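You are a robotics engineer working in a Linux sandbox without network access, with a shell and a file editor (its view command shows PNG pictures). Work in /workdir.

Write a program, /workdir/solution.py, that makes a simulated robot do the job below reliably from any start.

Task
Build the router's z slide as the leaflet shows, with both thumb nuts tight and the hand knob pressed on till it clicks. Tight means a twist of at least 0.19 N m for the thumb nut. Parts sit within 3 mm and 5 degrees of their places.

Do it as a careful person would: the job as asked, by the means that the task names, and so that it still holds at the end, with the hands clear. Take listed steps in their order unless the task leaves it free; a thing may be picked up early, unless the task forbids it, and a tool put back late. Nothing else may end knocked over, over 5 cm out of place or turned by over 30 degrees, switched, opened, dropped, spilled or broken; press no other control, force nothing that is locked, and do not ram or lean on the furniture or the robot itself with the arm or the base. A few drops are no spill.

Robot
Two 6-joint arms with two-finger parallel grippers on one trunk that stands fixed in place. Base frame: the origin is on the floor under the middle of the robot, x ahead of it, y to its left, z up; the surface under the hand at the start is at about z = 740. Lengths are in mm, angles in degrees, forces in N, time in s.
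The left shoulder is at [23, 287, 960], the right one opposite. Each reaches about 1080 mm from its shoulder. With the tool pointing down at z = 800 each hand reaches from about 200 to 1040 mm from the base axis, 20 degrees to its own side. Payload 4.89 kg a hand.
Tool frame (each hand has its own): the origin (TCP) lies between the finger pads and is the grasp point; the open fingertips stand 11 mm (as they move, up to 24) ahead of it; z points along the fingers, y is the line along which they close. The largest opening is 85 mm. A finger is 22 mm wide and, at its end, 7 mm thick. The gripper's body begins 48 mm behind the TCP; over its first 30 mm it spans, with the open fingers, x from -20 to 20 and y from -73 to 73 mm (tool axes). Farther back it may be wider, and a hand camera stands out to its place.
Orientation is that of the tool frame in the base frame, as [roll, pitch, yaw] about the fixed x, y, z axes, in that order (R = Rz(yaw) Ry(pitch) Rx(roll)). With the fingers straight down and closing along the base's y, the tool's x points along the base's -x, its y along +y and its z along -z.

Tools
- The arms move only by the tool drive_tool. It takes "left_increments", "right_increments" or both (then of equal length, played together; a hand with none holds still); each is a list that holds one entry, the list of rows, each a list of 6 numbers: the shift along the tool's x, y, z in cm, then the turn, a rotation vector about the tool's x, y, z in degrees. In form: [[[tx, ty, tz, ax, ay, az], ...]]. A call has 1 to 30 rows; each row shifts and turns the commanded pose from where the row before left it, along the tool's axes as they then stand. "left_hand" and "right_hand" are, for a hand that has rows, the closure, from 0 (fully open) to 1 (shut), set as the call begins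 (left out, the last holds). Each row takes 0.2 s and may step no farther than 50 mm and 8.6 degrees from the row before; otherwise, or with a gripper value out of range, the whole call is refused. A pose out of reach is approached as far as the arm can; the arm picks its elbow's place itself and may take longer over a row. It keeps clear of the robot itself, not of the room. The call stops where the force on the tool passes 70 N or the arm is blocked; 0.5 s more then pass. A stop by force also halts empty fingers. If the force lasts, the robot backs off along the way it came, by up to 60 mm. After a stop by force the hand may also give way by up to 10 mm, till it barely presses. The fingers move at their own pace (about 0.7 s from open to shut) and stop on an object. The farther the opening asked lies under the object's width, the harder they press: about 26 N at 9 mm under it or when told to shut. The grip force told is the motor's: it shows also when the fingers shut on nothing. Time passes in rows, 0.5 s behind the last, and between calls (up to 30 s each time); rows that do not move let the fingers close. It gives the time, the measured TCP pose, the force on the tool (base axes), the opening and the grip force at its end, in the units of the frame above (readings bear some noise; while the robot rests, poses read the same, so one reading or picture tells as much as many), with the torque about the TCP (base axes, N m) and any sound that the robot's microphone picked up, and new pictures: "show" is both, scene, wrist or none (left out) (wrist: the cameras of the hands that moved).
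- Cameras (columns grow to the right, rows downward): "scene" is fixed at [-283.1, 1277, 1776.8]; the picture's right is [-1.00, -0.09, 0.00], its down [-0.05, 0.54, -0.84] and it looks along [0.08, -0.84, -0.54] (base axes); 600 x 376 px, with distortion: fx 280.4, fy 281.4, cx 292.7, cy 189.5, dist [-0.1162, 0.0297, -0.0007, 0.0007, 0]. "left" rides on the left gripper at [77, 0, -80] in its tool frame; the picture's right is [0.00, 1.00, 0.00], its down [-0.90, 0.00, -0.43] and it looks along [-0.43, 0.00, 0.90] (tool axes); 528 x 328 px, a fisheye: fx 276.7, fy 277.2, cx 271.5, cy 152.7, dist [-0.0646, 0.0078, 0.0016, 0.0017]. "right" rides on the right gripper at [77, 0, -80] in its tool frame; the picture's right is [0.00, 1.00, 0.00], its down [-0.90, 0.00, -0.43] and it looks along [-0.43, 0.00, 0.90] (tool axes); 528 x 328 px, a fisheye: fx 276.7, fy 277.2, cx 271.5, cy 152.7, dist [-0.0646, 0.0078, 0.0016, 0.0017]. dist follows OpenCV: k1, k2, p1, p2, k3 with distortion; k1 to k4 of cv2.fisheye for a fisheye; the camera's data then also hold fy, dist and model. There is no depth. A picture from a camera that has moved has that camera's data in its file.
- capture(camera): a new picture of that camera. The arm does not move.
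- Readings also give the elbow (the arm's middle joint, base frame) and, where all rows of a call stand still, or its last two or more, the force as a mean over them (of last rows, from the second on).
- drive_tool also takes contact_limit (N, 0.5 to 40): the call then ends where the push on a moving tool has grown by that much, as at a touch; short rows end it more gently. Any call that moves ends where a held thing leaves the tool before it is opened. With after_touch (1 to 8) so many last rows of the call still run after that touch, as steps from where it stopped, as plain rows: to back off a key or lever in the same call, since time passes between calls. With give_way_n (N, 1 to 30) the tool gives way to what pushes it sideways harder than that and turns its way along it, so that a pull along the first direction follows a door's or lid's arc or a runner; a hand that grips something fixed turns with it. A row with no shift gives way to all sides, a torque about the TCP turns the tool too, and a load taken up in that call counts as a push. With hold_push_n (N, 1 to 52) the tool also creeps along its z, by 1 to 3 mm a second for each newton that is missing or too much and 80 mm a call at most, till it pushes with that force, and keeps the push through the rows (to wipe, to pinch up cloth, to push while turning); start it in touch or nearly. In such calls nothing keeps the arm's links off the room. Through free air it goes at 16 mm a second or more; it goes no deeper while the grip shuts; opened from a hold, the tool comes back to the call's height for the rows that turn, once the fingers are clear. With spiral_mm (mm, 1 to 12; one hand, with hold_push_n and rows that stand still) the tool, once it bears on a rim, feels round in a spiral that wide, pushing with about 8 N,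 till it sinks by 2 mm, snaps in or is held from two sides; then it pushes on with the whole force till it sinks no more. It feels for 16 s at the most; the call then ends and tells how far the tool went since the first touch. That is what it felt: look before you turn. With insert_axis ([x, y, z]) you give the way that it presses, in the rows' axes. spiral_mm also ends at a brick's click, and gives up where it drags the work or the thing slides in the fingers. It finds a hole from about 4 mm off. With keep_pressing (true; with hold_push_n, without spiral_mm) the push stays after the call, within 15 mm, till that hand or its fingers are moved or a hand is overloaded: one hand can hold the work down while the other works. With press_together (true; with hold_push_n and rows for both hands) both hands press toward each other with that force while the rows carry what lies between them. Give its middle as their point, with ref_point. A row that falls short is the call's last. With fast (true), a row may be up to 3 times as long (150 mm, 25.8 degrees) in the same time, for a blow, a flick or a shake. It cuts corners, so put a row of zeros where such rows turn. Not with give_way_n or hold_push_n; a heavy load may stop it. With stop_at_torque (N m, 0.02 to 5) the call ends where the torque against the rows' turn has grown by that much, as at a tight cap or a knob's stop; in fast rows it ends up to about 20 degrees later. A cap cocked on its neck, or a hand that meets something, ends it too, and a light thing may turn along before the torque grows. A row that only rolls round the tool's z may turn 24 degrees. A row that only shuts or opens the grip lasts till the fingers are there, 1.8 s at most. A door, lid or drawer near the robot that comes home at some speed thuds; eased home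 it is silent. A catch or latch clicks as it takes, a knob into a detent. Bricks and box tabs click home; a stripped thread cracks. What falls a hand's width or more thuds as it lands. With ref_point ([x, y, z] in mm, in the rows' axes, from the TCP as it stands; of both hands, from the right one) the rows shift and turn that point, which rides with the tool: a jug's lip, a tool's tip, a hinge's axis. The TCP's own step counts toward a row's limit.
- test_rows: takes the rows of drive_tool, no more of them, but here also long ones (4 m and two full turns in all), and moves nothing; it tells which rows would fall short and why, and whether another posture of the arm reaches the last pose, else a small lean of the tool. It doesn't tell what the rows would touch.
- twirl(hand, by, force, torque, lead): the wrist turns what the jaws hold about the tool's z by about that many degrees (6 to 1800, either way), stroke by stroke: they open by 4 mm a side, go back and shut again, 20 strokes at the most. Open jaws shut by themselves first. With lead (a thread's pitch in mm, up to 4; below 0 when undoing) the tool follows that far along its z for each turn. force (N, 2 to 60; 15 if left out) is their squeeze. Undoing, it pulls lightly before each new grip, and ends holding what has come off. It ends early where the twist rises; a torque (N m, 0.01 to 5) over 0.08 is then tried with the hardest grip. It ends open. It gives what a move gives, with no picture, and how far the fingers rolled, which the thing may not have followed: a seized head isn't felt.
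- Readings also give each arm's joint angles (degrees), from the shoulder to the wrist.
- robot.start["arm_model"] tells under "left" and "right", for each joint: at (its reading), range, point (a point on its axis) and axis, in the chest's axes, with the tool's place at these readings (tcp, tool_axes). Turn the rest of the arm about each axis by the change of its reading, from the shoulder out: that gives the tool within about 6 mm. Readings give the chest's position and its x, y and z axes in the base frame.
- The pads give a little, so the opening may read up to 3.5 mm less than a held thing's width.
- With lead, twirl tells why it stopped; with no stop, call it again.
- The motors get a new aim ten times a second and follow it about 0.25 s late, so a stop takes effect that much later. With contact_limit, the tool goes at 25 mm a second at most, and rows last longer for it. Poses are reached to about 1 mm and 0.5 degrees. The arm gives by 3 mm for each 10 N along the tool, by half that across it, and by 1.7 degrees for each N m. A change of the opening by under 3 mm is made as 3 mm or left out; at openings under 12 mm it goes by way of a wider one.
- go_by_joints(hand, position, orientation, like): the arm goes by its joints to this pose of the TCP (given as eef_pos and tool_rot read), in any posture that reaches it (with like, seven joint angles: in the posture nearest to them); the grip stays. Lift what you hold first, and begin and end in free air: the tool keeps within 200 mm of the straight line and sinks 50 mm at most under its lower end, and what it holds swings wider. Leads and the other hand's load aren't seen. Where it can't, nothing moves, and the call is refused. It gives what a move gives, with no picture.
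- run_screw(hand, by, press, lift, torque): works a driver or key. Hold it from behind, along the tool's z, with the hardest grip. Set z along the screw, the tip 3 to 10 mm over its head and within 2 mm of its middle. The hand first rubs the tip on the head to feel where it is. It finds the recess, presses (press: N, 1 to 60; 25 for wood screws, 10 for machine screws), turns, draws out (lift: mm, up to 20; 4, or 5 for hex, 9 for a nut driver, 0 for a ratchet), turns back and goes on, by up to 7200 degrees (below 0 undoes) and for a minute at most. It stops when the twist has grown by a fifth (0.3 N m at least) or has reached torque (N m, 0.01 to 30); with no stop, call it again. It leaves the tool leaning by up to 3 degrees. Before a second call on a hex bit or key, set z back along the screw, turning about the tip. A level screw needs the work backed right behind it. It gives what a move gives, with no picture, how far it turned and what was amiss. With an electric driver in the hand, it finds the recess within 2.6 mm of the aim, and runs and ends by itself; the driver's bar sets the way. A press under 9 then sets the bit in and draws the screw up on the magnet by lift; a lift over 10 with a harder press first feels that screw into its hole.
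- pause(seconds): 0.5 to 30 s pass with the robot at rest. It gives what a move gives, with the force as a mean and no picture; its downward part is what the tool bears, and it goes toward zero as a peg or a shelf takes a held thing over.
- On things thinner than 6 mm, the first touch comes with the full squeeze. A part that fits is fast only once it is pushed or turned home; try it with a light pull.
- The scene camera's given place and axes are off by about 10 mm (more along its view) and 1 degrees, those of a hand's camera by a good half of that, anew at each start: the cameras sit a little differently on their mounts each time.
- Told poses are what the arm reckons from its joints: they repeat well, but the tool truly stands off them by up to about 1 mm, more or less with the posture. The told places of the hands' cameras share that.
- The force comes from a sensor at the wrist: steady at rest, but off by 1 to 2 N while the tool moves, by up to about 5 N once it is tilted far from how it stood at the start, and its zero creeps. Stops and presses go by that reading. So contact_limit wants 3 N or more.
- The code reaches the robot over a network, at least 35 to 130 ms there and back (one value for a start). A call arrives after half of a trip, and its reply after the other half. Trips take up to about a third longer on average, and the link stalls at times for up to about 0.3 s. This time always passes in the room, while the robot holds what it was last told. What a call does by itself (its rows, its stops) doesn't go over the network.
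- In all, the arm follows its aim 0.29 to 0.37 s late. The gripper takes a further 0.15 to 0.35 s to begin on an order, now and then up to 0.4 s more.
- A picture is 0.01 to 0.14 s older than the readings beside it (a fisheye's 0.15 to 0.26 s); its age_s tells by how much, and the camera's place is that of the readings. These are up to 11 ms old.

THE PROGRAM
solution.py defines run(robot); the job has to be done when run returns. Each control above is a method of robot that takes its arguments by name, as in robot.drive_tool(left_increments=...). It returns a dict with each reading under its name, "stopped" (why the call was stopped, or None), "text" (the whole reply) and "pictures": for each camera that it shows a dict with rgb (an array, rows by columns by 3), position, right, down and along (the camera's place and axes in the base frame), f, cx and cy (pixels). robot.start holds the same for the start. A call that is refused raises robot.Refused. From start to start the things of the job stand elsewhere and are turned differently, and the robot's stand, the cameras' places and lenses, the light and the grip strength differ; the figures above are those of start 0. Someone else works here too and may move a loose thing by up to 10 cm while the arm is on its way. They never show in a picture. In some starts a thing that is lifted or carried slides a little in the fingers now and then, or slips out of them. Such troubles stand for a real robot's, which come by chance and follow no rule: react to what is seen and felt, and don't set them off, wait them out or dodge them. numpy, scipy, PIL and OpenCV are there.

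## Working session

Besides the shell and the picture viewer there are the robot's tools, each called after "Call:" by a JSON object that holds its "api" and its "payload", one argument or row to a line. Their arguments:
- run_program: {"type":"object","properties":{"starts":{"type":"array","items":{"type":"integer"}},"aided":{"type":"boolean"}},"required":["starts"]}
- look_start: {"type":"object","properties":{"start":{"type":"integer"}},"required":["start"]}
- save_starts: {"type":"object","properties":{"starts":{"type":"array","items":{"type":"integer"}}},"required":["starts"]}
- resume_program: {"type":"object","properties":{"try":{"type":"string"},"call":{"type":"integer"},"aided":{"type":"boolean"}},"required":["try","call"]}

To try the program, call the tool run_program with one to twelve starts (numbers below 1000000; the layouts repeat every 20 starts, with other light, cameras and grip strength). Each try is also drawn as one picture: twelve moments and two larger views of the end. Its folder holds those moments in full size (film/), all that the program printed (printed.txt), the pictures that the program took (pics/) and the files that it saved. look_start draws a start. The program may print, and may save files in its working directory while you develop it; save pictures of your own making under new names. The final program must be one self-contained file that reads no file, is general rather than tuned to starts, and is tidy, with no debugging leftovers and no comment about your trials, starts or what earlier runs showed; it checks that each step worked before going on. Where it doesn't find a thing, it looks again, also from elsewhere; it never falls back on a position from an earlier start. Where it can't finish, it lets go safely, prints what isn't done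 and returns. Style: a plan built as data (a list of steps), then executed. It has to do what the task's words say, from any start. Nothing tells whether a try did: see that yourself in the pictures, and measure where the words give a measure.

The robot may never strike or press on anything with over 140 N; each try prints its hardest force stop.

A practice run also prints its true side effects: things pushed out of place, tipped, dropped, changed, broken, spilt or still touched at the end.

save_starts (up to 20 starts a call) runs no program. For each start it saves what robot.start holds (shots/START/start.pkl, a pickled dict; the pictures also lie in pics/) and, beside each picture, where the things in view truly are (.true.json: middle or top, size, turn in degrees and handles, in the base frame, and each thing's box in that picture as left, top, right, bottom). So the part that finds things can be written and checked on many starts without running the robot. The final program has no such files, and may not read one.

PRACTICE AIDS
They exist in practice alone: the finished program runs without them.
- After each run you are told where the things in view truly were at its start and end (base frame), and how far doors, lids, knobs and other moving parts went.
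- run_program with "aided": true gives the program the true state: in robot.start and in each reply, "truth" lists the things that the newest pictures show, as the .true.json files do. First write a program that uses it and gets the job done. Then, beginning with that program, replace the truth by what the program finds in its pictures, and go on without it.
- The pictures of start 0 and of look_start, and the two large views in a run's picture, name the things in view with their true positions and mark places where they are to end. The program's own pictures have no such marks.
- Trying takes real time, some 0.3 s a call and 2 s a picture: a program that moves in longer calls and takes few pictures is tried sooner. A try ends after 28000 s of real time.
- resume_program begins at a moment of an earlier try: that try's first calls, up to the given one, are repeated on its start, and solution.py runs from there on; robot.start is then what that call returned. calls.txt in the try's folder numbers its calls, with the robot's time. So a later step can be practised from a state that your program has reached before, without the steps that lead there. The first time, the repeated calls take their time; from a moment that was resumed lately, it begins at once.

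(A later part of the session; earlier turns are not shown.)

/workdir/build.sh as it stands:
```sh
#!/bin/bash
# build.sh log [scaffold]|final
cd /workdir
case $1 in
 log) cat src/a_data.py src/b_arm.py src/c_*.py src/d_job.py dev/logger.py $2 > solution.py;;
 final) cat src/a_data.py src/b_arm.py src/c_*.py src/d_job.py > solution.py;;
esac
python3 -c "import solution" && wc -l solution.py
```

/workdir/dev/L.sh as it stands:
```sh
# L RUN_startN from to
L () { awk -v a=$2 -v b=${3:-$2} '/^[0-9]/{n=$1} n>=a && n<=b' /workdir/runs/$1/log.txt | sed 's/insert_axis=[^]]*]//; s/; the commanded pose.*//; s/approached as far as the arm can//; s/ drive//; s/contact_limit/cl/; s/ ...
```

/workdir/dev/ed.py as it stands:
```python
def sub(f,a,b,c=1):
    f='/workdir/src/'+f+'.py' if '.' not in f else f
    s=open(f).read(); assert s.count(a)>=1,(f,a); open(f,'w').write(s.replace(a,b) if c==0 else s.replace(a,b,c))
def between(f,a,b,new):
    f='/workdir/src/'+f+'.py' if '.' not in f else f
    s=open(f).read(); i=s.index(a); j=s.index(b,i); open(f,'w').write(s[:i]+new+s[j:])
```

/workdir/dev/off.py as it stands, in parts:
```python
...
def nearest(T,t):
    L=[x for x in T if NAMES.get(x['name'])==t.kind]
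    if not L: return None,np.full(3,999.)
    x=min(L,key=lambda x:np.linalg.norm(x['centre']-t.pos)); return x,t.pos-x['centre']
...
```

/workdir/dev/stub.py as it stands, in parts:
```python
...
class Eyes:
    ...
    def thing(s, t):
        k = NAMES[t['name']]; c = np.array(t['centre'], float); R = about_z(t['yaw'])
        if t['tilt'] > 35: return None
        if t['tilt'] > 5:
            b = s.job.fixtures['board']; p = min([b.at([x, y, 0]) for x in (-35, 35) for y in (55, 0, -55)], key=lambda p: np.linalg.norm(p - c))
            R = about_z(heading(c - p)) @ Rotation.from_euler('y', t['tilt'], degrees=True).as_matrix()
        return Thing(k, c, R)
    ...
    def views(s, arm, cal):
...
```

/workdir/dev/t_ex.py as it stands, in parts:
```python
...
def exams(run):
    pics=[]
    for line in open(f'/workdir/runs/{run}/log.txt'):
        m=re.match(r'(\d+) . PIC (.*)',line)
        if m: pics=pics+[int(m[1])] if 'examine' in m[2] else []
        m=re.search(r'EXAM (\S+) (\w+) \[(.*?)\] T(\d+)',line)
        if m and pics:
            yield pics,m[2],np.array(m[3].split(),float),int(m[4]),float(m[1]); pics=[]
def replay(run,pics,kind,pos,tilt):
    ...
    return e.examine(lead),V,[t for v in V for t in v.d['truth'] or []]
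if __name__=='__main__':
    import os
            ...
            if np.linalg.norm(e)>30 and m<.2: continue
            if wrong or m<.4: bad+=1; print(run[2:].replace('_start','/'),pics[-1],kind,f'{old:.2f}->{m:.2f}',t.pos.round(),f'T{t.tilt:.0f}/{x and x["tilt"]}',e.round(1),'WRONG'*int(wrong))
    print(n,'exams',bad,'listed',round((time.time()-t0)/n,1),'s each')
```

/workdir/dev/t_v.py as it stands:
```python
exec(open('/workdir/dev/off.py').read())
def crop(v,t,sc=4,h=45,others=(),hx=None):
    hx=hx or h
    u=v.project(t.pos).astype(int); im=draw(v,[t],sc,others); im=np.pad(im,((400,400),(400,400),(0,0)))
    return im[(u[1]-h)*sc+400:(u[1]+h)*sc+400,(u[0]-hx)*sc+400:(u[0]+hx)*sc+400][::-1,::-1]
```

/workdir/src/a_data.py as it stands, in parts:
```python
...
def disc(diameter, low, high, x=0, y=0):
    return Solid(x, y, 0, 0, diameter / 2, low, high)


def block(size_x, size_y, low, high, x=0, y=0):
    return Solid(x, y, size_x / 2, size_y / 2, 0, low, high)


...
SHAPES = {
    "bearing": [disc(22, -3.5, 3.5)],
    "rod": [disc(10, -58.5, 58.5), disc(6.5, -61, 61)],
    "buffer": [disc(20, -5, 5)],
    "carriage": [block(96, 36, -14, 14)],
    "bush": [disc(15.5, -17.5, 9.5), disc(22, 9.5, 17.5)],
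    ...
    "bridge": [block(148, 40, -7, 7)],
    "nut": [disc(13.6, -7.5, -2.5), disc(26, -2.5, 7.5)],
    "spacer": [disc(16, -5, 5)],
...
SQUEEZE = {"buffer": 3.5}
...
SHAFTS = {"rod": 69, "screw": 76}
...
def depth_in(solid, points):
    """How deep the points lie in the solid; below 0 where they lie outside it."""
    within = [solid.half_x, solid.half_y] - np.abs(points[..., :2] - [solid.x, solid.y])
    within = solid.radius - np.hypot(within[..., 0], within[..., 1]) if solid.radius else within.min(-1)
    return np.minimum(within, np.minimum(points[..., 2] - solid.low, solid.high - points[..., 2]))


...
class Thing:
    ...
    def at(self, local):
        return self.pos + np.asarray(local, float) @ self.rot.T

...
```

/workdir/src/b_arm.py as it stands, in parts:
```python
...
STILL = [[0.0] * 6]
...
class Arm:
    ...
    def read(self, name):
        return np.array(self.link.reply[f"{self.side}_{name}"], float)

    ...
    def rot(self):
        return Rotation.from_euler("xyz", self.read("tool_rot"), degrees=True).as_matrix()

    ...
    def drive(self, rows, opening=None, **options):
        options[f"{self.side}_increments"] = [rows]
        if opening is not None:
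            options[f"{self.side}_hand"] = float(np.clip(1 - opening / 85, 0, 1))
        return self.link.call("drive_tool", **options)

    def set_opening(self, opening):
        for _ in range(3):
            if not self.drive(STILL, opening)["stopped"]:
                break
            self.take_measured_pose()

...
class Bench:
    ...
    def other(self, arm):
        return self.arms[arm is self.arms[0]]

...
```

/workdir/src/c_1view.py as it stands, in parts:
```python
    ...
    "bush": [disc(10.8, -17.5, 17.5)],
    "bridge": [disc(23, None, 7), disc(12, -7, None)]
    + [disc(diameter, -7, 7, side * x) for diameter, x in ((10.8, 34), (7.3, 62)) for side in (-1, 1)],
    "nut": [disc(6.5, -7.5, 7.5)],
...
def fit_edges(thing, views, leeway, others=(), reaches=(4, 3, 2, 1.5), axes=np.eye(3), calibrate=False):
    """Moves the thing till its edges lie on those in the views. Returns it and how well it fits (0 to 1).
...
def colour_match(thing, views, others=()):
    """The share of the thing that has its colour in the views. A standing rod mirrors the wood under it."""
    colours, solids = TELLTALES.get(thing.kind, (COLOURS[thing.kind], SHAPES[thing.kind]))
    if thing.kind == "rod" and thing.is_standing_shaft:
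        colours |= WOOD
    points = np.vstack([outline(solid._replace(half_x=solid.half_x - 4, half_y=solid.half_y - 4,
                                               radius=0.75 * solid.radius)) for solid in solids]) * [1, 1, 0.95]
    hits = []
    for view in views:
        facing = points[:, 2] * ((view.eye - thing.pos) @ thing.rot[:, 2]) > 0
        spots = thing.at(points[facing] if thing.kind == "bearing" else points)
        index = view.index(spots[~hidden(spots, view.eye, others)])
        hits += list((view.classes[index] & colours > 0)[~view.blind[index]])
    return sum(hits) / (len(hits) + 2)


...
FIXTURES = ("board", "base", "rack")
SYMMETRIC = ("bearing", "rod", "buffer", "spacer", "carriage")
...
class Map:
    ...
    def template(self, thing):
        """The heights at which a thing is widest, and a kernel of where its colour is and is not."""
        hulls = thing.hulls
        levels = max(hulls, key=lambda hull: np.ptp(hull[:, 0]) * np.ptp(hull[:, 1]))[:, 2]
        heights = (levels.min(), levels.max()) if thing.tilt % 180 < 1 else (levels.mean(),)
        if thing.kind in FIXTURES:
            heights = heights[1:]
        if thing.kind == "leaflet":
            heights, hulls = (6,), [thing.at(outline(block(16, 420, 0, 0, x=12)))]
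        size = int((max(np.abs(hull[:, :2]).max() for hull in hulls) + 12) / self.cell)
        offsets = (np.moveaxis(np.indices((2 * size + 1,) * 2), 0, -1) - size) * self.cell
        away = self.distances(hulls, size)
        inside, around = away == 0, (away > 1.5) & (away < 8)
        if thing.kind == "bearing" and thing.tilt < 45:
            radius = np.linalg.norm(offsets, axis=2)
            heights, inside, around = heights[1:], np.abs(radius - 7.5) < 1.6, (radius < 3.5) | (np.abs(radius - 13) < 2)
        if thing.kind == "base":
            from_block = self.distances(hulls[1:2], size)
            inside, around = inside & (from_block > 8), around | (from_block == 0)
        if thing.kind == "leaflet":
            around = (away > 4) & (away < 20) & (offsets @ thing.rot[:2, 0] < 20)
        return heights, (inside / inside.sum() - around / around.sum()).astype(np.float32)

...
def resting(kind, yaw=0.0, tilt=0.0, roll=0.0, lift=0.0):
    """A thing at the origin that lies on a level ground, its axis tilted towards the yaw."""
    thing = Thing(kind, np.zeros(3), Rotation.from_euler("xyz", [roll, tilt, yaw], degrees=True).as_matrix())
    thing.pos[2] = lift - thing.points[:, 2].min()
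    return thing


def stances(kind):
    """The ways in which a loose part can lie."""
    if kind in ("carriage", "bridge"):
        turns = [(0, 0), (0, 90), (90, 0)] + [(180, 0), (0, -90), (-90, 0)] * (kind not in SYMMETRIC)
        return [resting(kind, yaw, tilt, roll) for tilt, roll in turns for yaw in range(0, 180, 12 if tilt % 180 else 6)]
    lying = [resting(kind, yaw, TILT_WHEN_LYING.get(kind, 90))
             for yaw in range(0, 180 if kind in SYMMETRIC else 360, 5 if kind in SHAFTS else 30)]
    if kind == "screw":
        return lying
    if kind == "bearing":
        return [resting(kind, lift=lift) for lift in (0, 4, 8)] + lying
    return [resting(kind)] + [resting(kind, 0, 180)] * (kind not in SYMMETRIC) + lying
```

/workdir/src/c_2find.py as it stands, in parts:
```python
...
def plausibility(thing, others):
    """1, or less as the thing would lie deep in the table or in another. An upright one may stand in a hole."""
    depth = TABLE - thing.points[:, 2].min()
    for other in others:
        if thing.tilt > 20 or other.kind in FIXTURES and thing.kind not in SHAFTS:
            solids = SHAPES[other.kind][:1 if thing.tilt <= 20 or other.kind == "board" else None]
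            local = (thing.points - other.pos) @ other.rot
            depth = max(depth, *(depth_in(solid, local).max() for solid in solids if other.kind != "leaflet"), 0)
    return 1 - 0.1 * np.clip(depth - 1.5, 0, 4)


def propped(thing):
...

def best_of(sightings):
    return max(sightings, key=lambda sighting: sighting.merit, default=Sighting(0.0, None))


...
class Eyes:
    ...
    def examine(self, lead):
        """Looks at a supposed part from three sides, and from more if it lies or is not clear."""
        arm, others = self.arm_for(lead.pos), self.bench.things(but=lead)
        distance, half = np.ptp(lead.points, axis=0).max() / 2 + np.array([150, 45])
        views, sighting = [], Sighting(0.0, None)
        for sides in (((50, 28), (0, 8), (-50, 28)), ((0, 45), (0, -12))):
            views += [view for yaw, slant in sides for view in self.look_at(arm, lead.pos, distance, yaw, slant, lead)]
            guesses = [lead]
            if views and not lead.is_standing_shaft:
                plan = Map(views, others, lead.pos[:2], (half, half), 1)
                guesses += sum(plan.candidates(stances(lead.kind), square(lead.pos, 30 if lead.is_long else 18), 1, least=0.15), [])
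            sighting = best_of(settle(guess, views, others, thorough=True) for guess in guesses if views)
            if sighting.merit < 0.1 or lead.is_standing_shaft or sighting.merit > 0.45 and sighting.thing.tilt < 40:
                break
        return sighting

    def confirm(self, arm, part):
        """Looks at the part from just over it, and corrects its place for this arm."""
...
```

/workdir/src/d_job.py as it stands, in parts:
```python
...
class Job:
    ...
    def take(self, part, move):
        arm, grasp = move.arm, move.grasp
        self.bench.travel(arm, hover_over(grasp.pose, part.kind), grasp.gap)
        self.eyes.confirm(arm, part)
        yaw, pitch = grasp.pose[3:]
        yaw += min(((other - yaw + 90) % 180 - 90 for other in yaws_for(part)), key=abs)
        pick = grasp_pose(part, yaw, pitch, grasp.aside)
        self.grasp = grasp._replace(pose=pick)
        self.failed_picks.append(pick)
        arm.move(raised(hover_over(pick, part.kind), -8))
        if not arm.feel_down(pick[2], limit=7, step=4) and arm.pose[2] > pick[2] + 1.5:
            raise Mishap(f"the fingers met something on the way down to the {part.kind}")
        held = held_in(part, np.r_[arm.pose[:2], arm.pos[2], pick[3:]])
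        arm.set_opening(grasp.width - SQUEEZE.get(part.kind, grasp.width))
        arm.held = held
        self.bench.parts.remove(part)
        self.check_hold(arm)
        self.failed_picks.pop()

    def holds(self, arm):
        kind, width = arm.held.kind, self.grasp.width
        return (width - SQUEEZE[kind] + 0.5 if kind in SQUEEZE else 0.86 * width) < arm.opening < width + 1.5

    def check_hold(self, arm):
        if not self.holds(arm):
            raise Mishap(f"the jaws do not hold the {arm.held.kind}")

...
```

```bash
cd /workdir; cp -r src old/src_ctx5; PYTHONPATH=dev python3 - <<'E'
from ed import *
sub('a_data','''    "nut": [disc(13.6''','''    "pocket": [disc(23, 6.9, 7)],
    "nut": [disc(13.6''')
sub('c_1view','''    "bridge": [disc(23, None, 7), disc(12, -7, None)]
    + [disc(diameter''','''    "bridge": [disc(diameter''')
sub('c_1view','''        turns = [(0, 0), (0, 90), (90, 0)] + [(180, 0), (0, -90), (-90, 0)] * (kind not in SYMMETRIC)
        return [resting(kind, yaw, tilt, roll) for tilt, roll in turns for yaw in range(0, 180, 12 if tilt % 180 else 6)]''',
'''        return [resting(kind, yaw, tilt, roll) for tilt, roll in ((0, 0), (0, 90), (90, 0)) for yaw in range(0, 180, 6)]''')
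sub('c_1view','''(levels.min(), levels.max()) if thing.tilt % 180 < 1 else (levels.mean(),)
        if thing.kind in FIXTURES:
            heights = heights[1:]''','''(levels.min(), levels.max()) if thing.tilt % 180 < 1 else (levels.mean(),)
        if thing.kind in FIXTURES or not thing.is_round and thing.tilt > 45:
            heights = (levels.max(),)''')
sub('c_1view','''    """The share of the thing that has its colour in the views. A standing rod mirrors the wood under it."""''',
'''    """The share of the thing that has its colour in the views. Upright steel faces mirror what is under them."""''')
sub('c_1view','''    hits = []
    for view in views:''','''    if thing.kind == "bridge":
        heights = thing.at(points)[:, 2]
        points = points[heights > heights.max() - 9]
    hits = []
    for view in views:''')
sub('c_2find','''def best_of(sightings):''','''def sided(bridge, lead, views, others):
    """The bridge with its top on the side where the pocket shows. One that stands on edge is taken to be as supposed."""
    turned = Thing(bridge.kind, bridge.pos, bridge.rot * [1, -1, -1])
    if 40 < bridge.tilt < 140:
        return bridge if bridge.rot[:, 2] @ lead.rot[:, 2] > 0 else turned
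    up, down = (bridge, turned) if bridge.tilt < 90 else (turned, bridge)
    _, quality = fit_edges(Thing("pocket", up.pos, up.rot), views, [0.5, 0.5, 0, 0, 0, 0], others, (2, 1.5))
    return up if quality > 0.25 else down


def best_of(sightings):''')
sub('c_2find','''sighting.merit > 0.45 and sighting.thing.tilt < 40:
                break
        return sighting''','''sighting.merit > 0.45 and sighting.thing.tilt < 40:
                break
        if views and lead.kind == "bridge":
            return sighting._replace(thing=sided(sighting.thing, lead, views, others))
        return sighting''')
E
cd dev; cat > /tmp/a.py <<'E'
exec(open('/workdir/dev/t_ex.py').read().split("if __name__")[0])
import glob,os
for run in [os.path.basename(r) for r in sorted(glob.glob('/workdir/runs/02*')+glob.glob('/workdir/runs/019*')+glob.glob('/workdir/runs/016*'))]:
    if not os.path.exists(f'/workdir/runs/{run}/log.txt'): continue
    for pics,kind,pos,tilt,old in list(exams(run)):
        if kind!='bridge' or old<.2: continue
        (m,t),V,TR=replay(run,pics,kind,pos,tilt); x,e=nearest(TR,t)
        q=[fit_edges(Thing("pocket", t.at([d,0,0]), t.rot), V[:3], [0.5, 0.5, 0, 0, 0, 0], [], (2, 1.5))[1] for d in (0,34,-34)]
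        print(run,pics[-1],f'{old:.2f}->{m:.2f}',f'T{t.tilt:.0f}/{x and x["tilt"]}',e.round(1),np.round(q,2))
E
OMP_NUM_THREADS=1 python3 /tmp/a.py
```

```text
016_start0 405 0.76->0.82 T0/0 [-0.5 -1.   0.1] [0.54 0.   0.01]
016_start1 331 0.77->0.85 T0/0 [-1.9 -0.8  0.1] [0.59 0.04 0.05]
016_start5 462 0.74->0.78 T0/0 [-1.2 -1.3  0.1] [0.62 0.03 0.03]
016_start8 465 0.78->0.85 T0/0 [-1.4 -0.6  0.1] [0.62 0.06 0.05]
019_start4 375 0.71->0.74 T0/0 [0.4 0.1 0. ] [0.64 0.02 0.05]
019_start7 379 0.61->0.62 T0/0 [0.7 1.9 0. ] [0.56 0.07 0.02]
020_start1 375 0.78->0.85 T0/0 [-2.  -0.8  0.1] [0.64 0.05 0.04]
020_start10 467 0.69->0.73 T0/0 [-0.3 -1.1  0. ] [0.48 0.05 0.03]
020_start2 495 0.78->0.80 T0/0 [-1.1  0.5  0. ] [0.7  0.06 0.04]
020_start3 355 0.69->0.74 T0/0 [-0.1 -1.6  0.1] [0.57 0.03 0.01]
021_start0 415 0.78->0.83 T0/0 [-0.5 -1.3  0.1] [0.57 0.   0.02]
021_start1 481 0.78->0.85 T0/0 [-1.9 -0.9  0.2] [0.6  0.06 0.05]
021_start10 388 0.71->0.73 T0/0 [-0.1 -1.2  0.1] [0.54 0.01 0.04]
021_start11 357 0.75->0.80 T0/0 [-0.8 -0.2  0.1] [0.66 0.08 0.03]
021_start5 604 0.75->0.80 T0/0 [-1.5 -1.3 -0. ] [0.64 0.04 0.03]
021_start5 627 0.27->0.51 T90/90 [-1.4 -1.8  1.2] [0.18 0.06 0.15]
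021_start5 835 0.20->0.25 T90/90 [ 540.3 -168.9    0. ] [0.01 0.04 0.  ]
021_start5 1250 0.31->0.29 T89/90 [ 521.6 -170.4   -0.3] [0.65 0.48 0.6 ]
021_start8 469 0.81->0.86 T0/0 [-1.2 -0.6  0. ] [0.62 0.05 0.08]
```

```bash
cd /workdir; PYTHONPATH=dev python3 - <<'E'
from ed import *
between('c_2find','''    for other in others:
        if thing.tilt > 20 or other.kind in FIXTURES''','''    return 1 - 0.1 * np.clip(depth''','''    for other in others:
        solids = SHAPES[other.kind][:1 if thing.tilt <= 20 or other.kind == "board" else None]
        if other.kind == "leaflet":
            solids = [block(170, 390, 0, 400, x=105)]
        if thing.tilt > 20 or other.kind in (*FIXTURES, "leaflet") and thing.kind not in SHAFTS:
            local = (thing.points - other.pos) @ other.rot
            depth = max(depth, *(depth_in(solid, local).max() for solid in solids))
''')
sub('d_job','''        arm.set_opening(grasp.width - SQUEEZE.get(part.kind, grasp.width))
''','''        arm.set_opening(grasp.width - SQUEEZE.get(part.kind, grasp.width))
        if arm.read("grasp_force") < 2:
            arm.drive(STILL)
''')
between('d_job','''    def holds(self, arm):''','''    def check_hold(self''','''    def holds(self, arm):
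        kind, width = arm.held.kind, self.grasp.width
        if kind in SQUEEZE and arm.read("grasp_force") > 2:
            return 0.6 * width < arm.opening < width + 1.5
        return (width - SQUEEZE[kind] + 0.8 if kind in SQUEEZE else 0.86 * width) < arm.opening < width + 1.5

''')
E
cat dev/ed.py; sed -n '/^def plausibility/,/^def propped/p' src/c_2find.py; grep -h "hand=0.81" runs/02*/log.txt | grep -o "w=[0-9.]* g=[0-9.]*" | sort | tr '\n' ';'
```

```text
def sub(f,a,b,c=1):
    f='/workdir/src/'+f+'.py' if '.' not in f else f
    s=open(f).read(); assert s.count(a)>=1,(f,a); open(f,'w').write(s.replace(a,b) if c==0 else s.replace(a,b,c))
def between(f,a,b,new):
    f='/workdir/src/'+f+'.py' if '.' not in f else f
    s=open(f).read(); i=s.index(a); j=s.index(b,i); open(f,'w').write(s[:i]+new+s[j:])
def plausibility(thing, others):
    """1, or less as the thing would lie deep in the table or in another. An upright one may stand in a hole."""
    depth = TABLE - thing.points[:, 2].min()
    for other in others:
        solids = SHAPES[other.kind][:1 if thing.tilt <= 20 or other.kind == "board" else None]
        if other.kind == "leaflet":
            solids = [block(170, 390, 0, 400, x=105)]
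        if thing.tilt > 20 or other.kind in (*FIXTURES, "leaflet") and thing.kind not in SHAFTS:
            local = (thing.points - other.pos) @ other.rot
            depth = max(depth, *(depth_in(solid, local).max() for solid in solids))
    return 1 - 0.1 * np.clip(depth - 1.5, 0, 4)


def propped(thing):
w=15.5 g=25.1;w=15.9 g=0.1;w=15.9 g=0.1;w=15.9 g=0.1;w=16.4 g=0.0;w=17.0 g=14.7;w=17.6 g=4.1;w=17.6 g=4.2;w=17.8 g=5.3;w=18.0 g=3.3;w=18.0 g=3.5;w=18.0 g=3.5;w=18.0 g=3.6;w=18.0 g=3.7;w=18.0 g=4.3;w=18.0 g=4.4;w=18.0 g=4.8;w=18.0 g=4.9;w=18.0 g=5.0;w=18.0 g=5.4;w=18.1 g=4.9;w=18.2 g=3.7;w=18.2 g=4.8;w=18.4 g=4.1;w=18.4 g=4.3;w=18.4 g=4.4;w=18.4 g=4.5;w=18.4 g=4.5;w=19.9 g=0.0;
```

```bash
cd /workdir; ./build.sh log
```

```text
1869 solution.py
```

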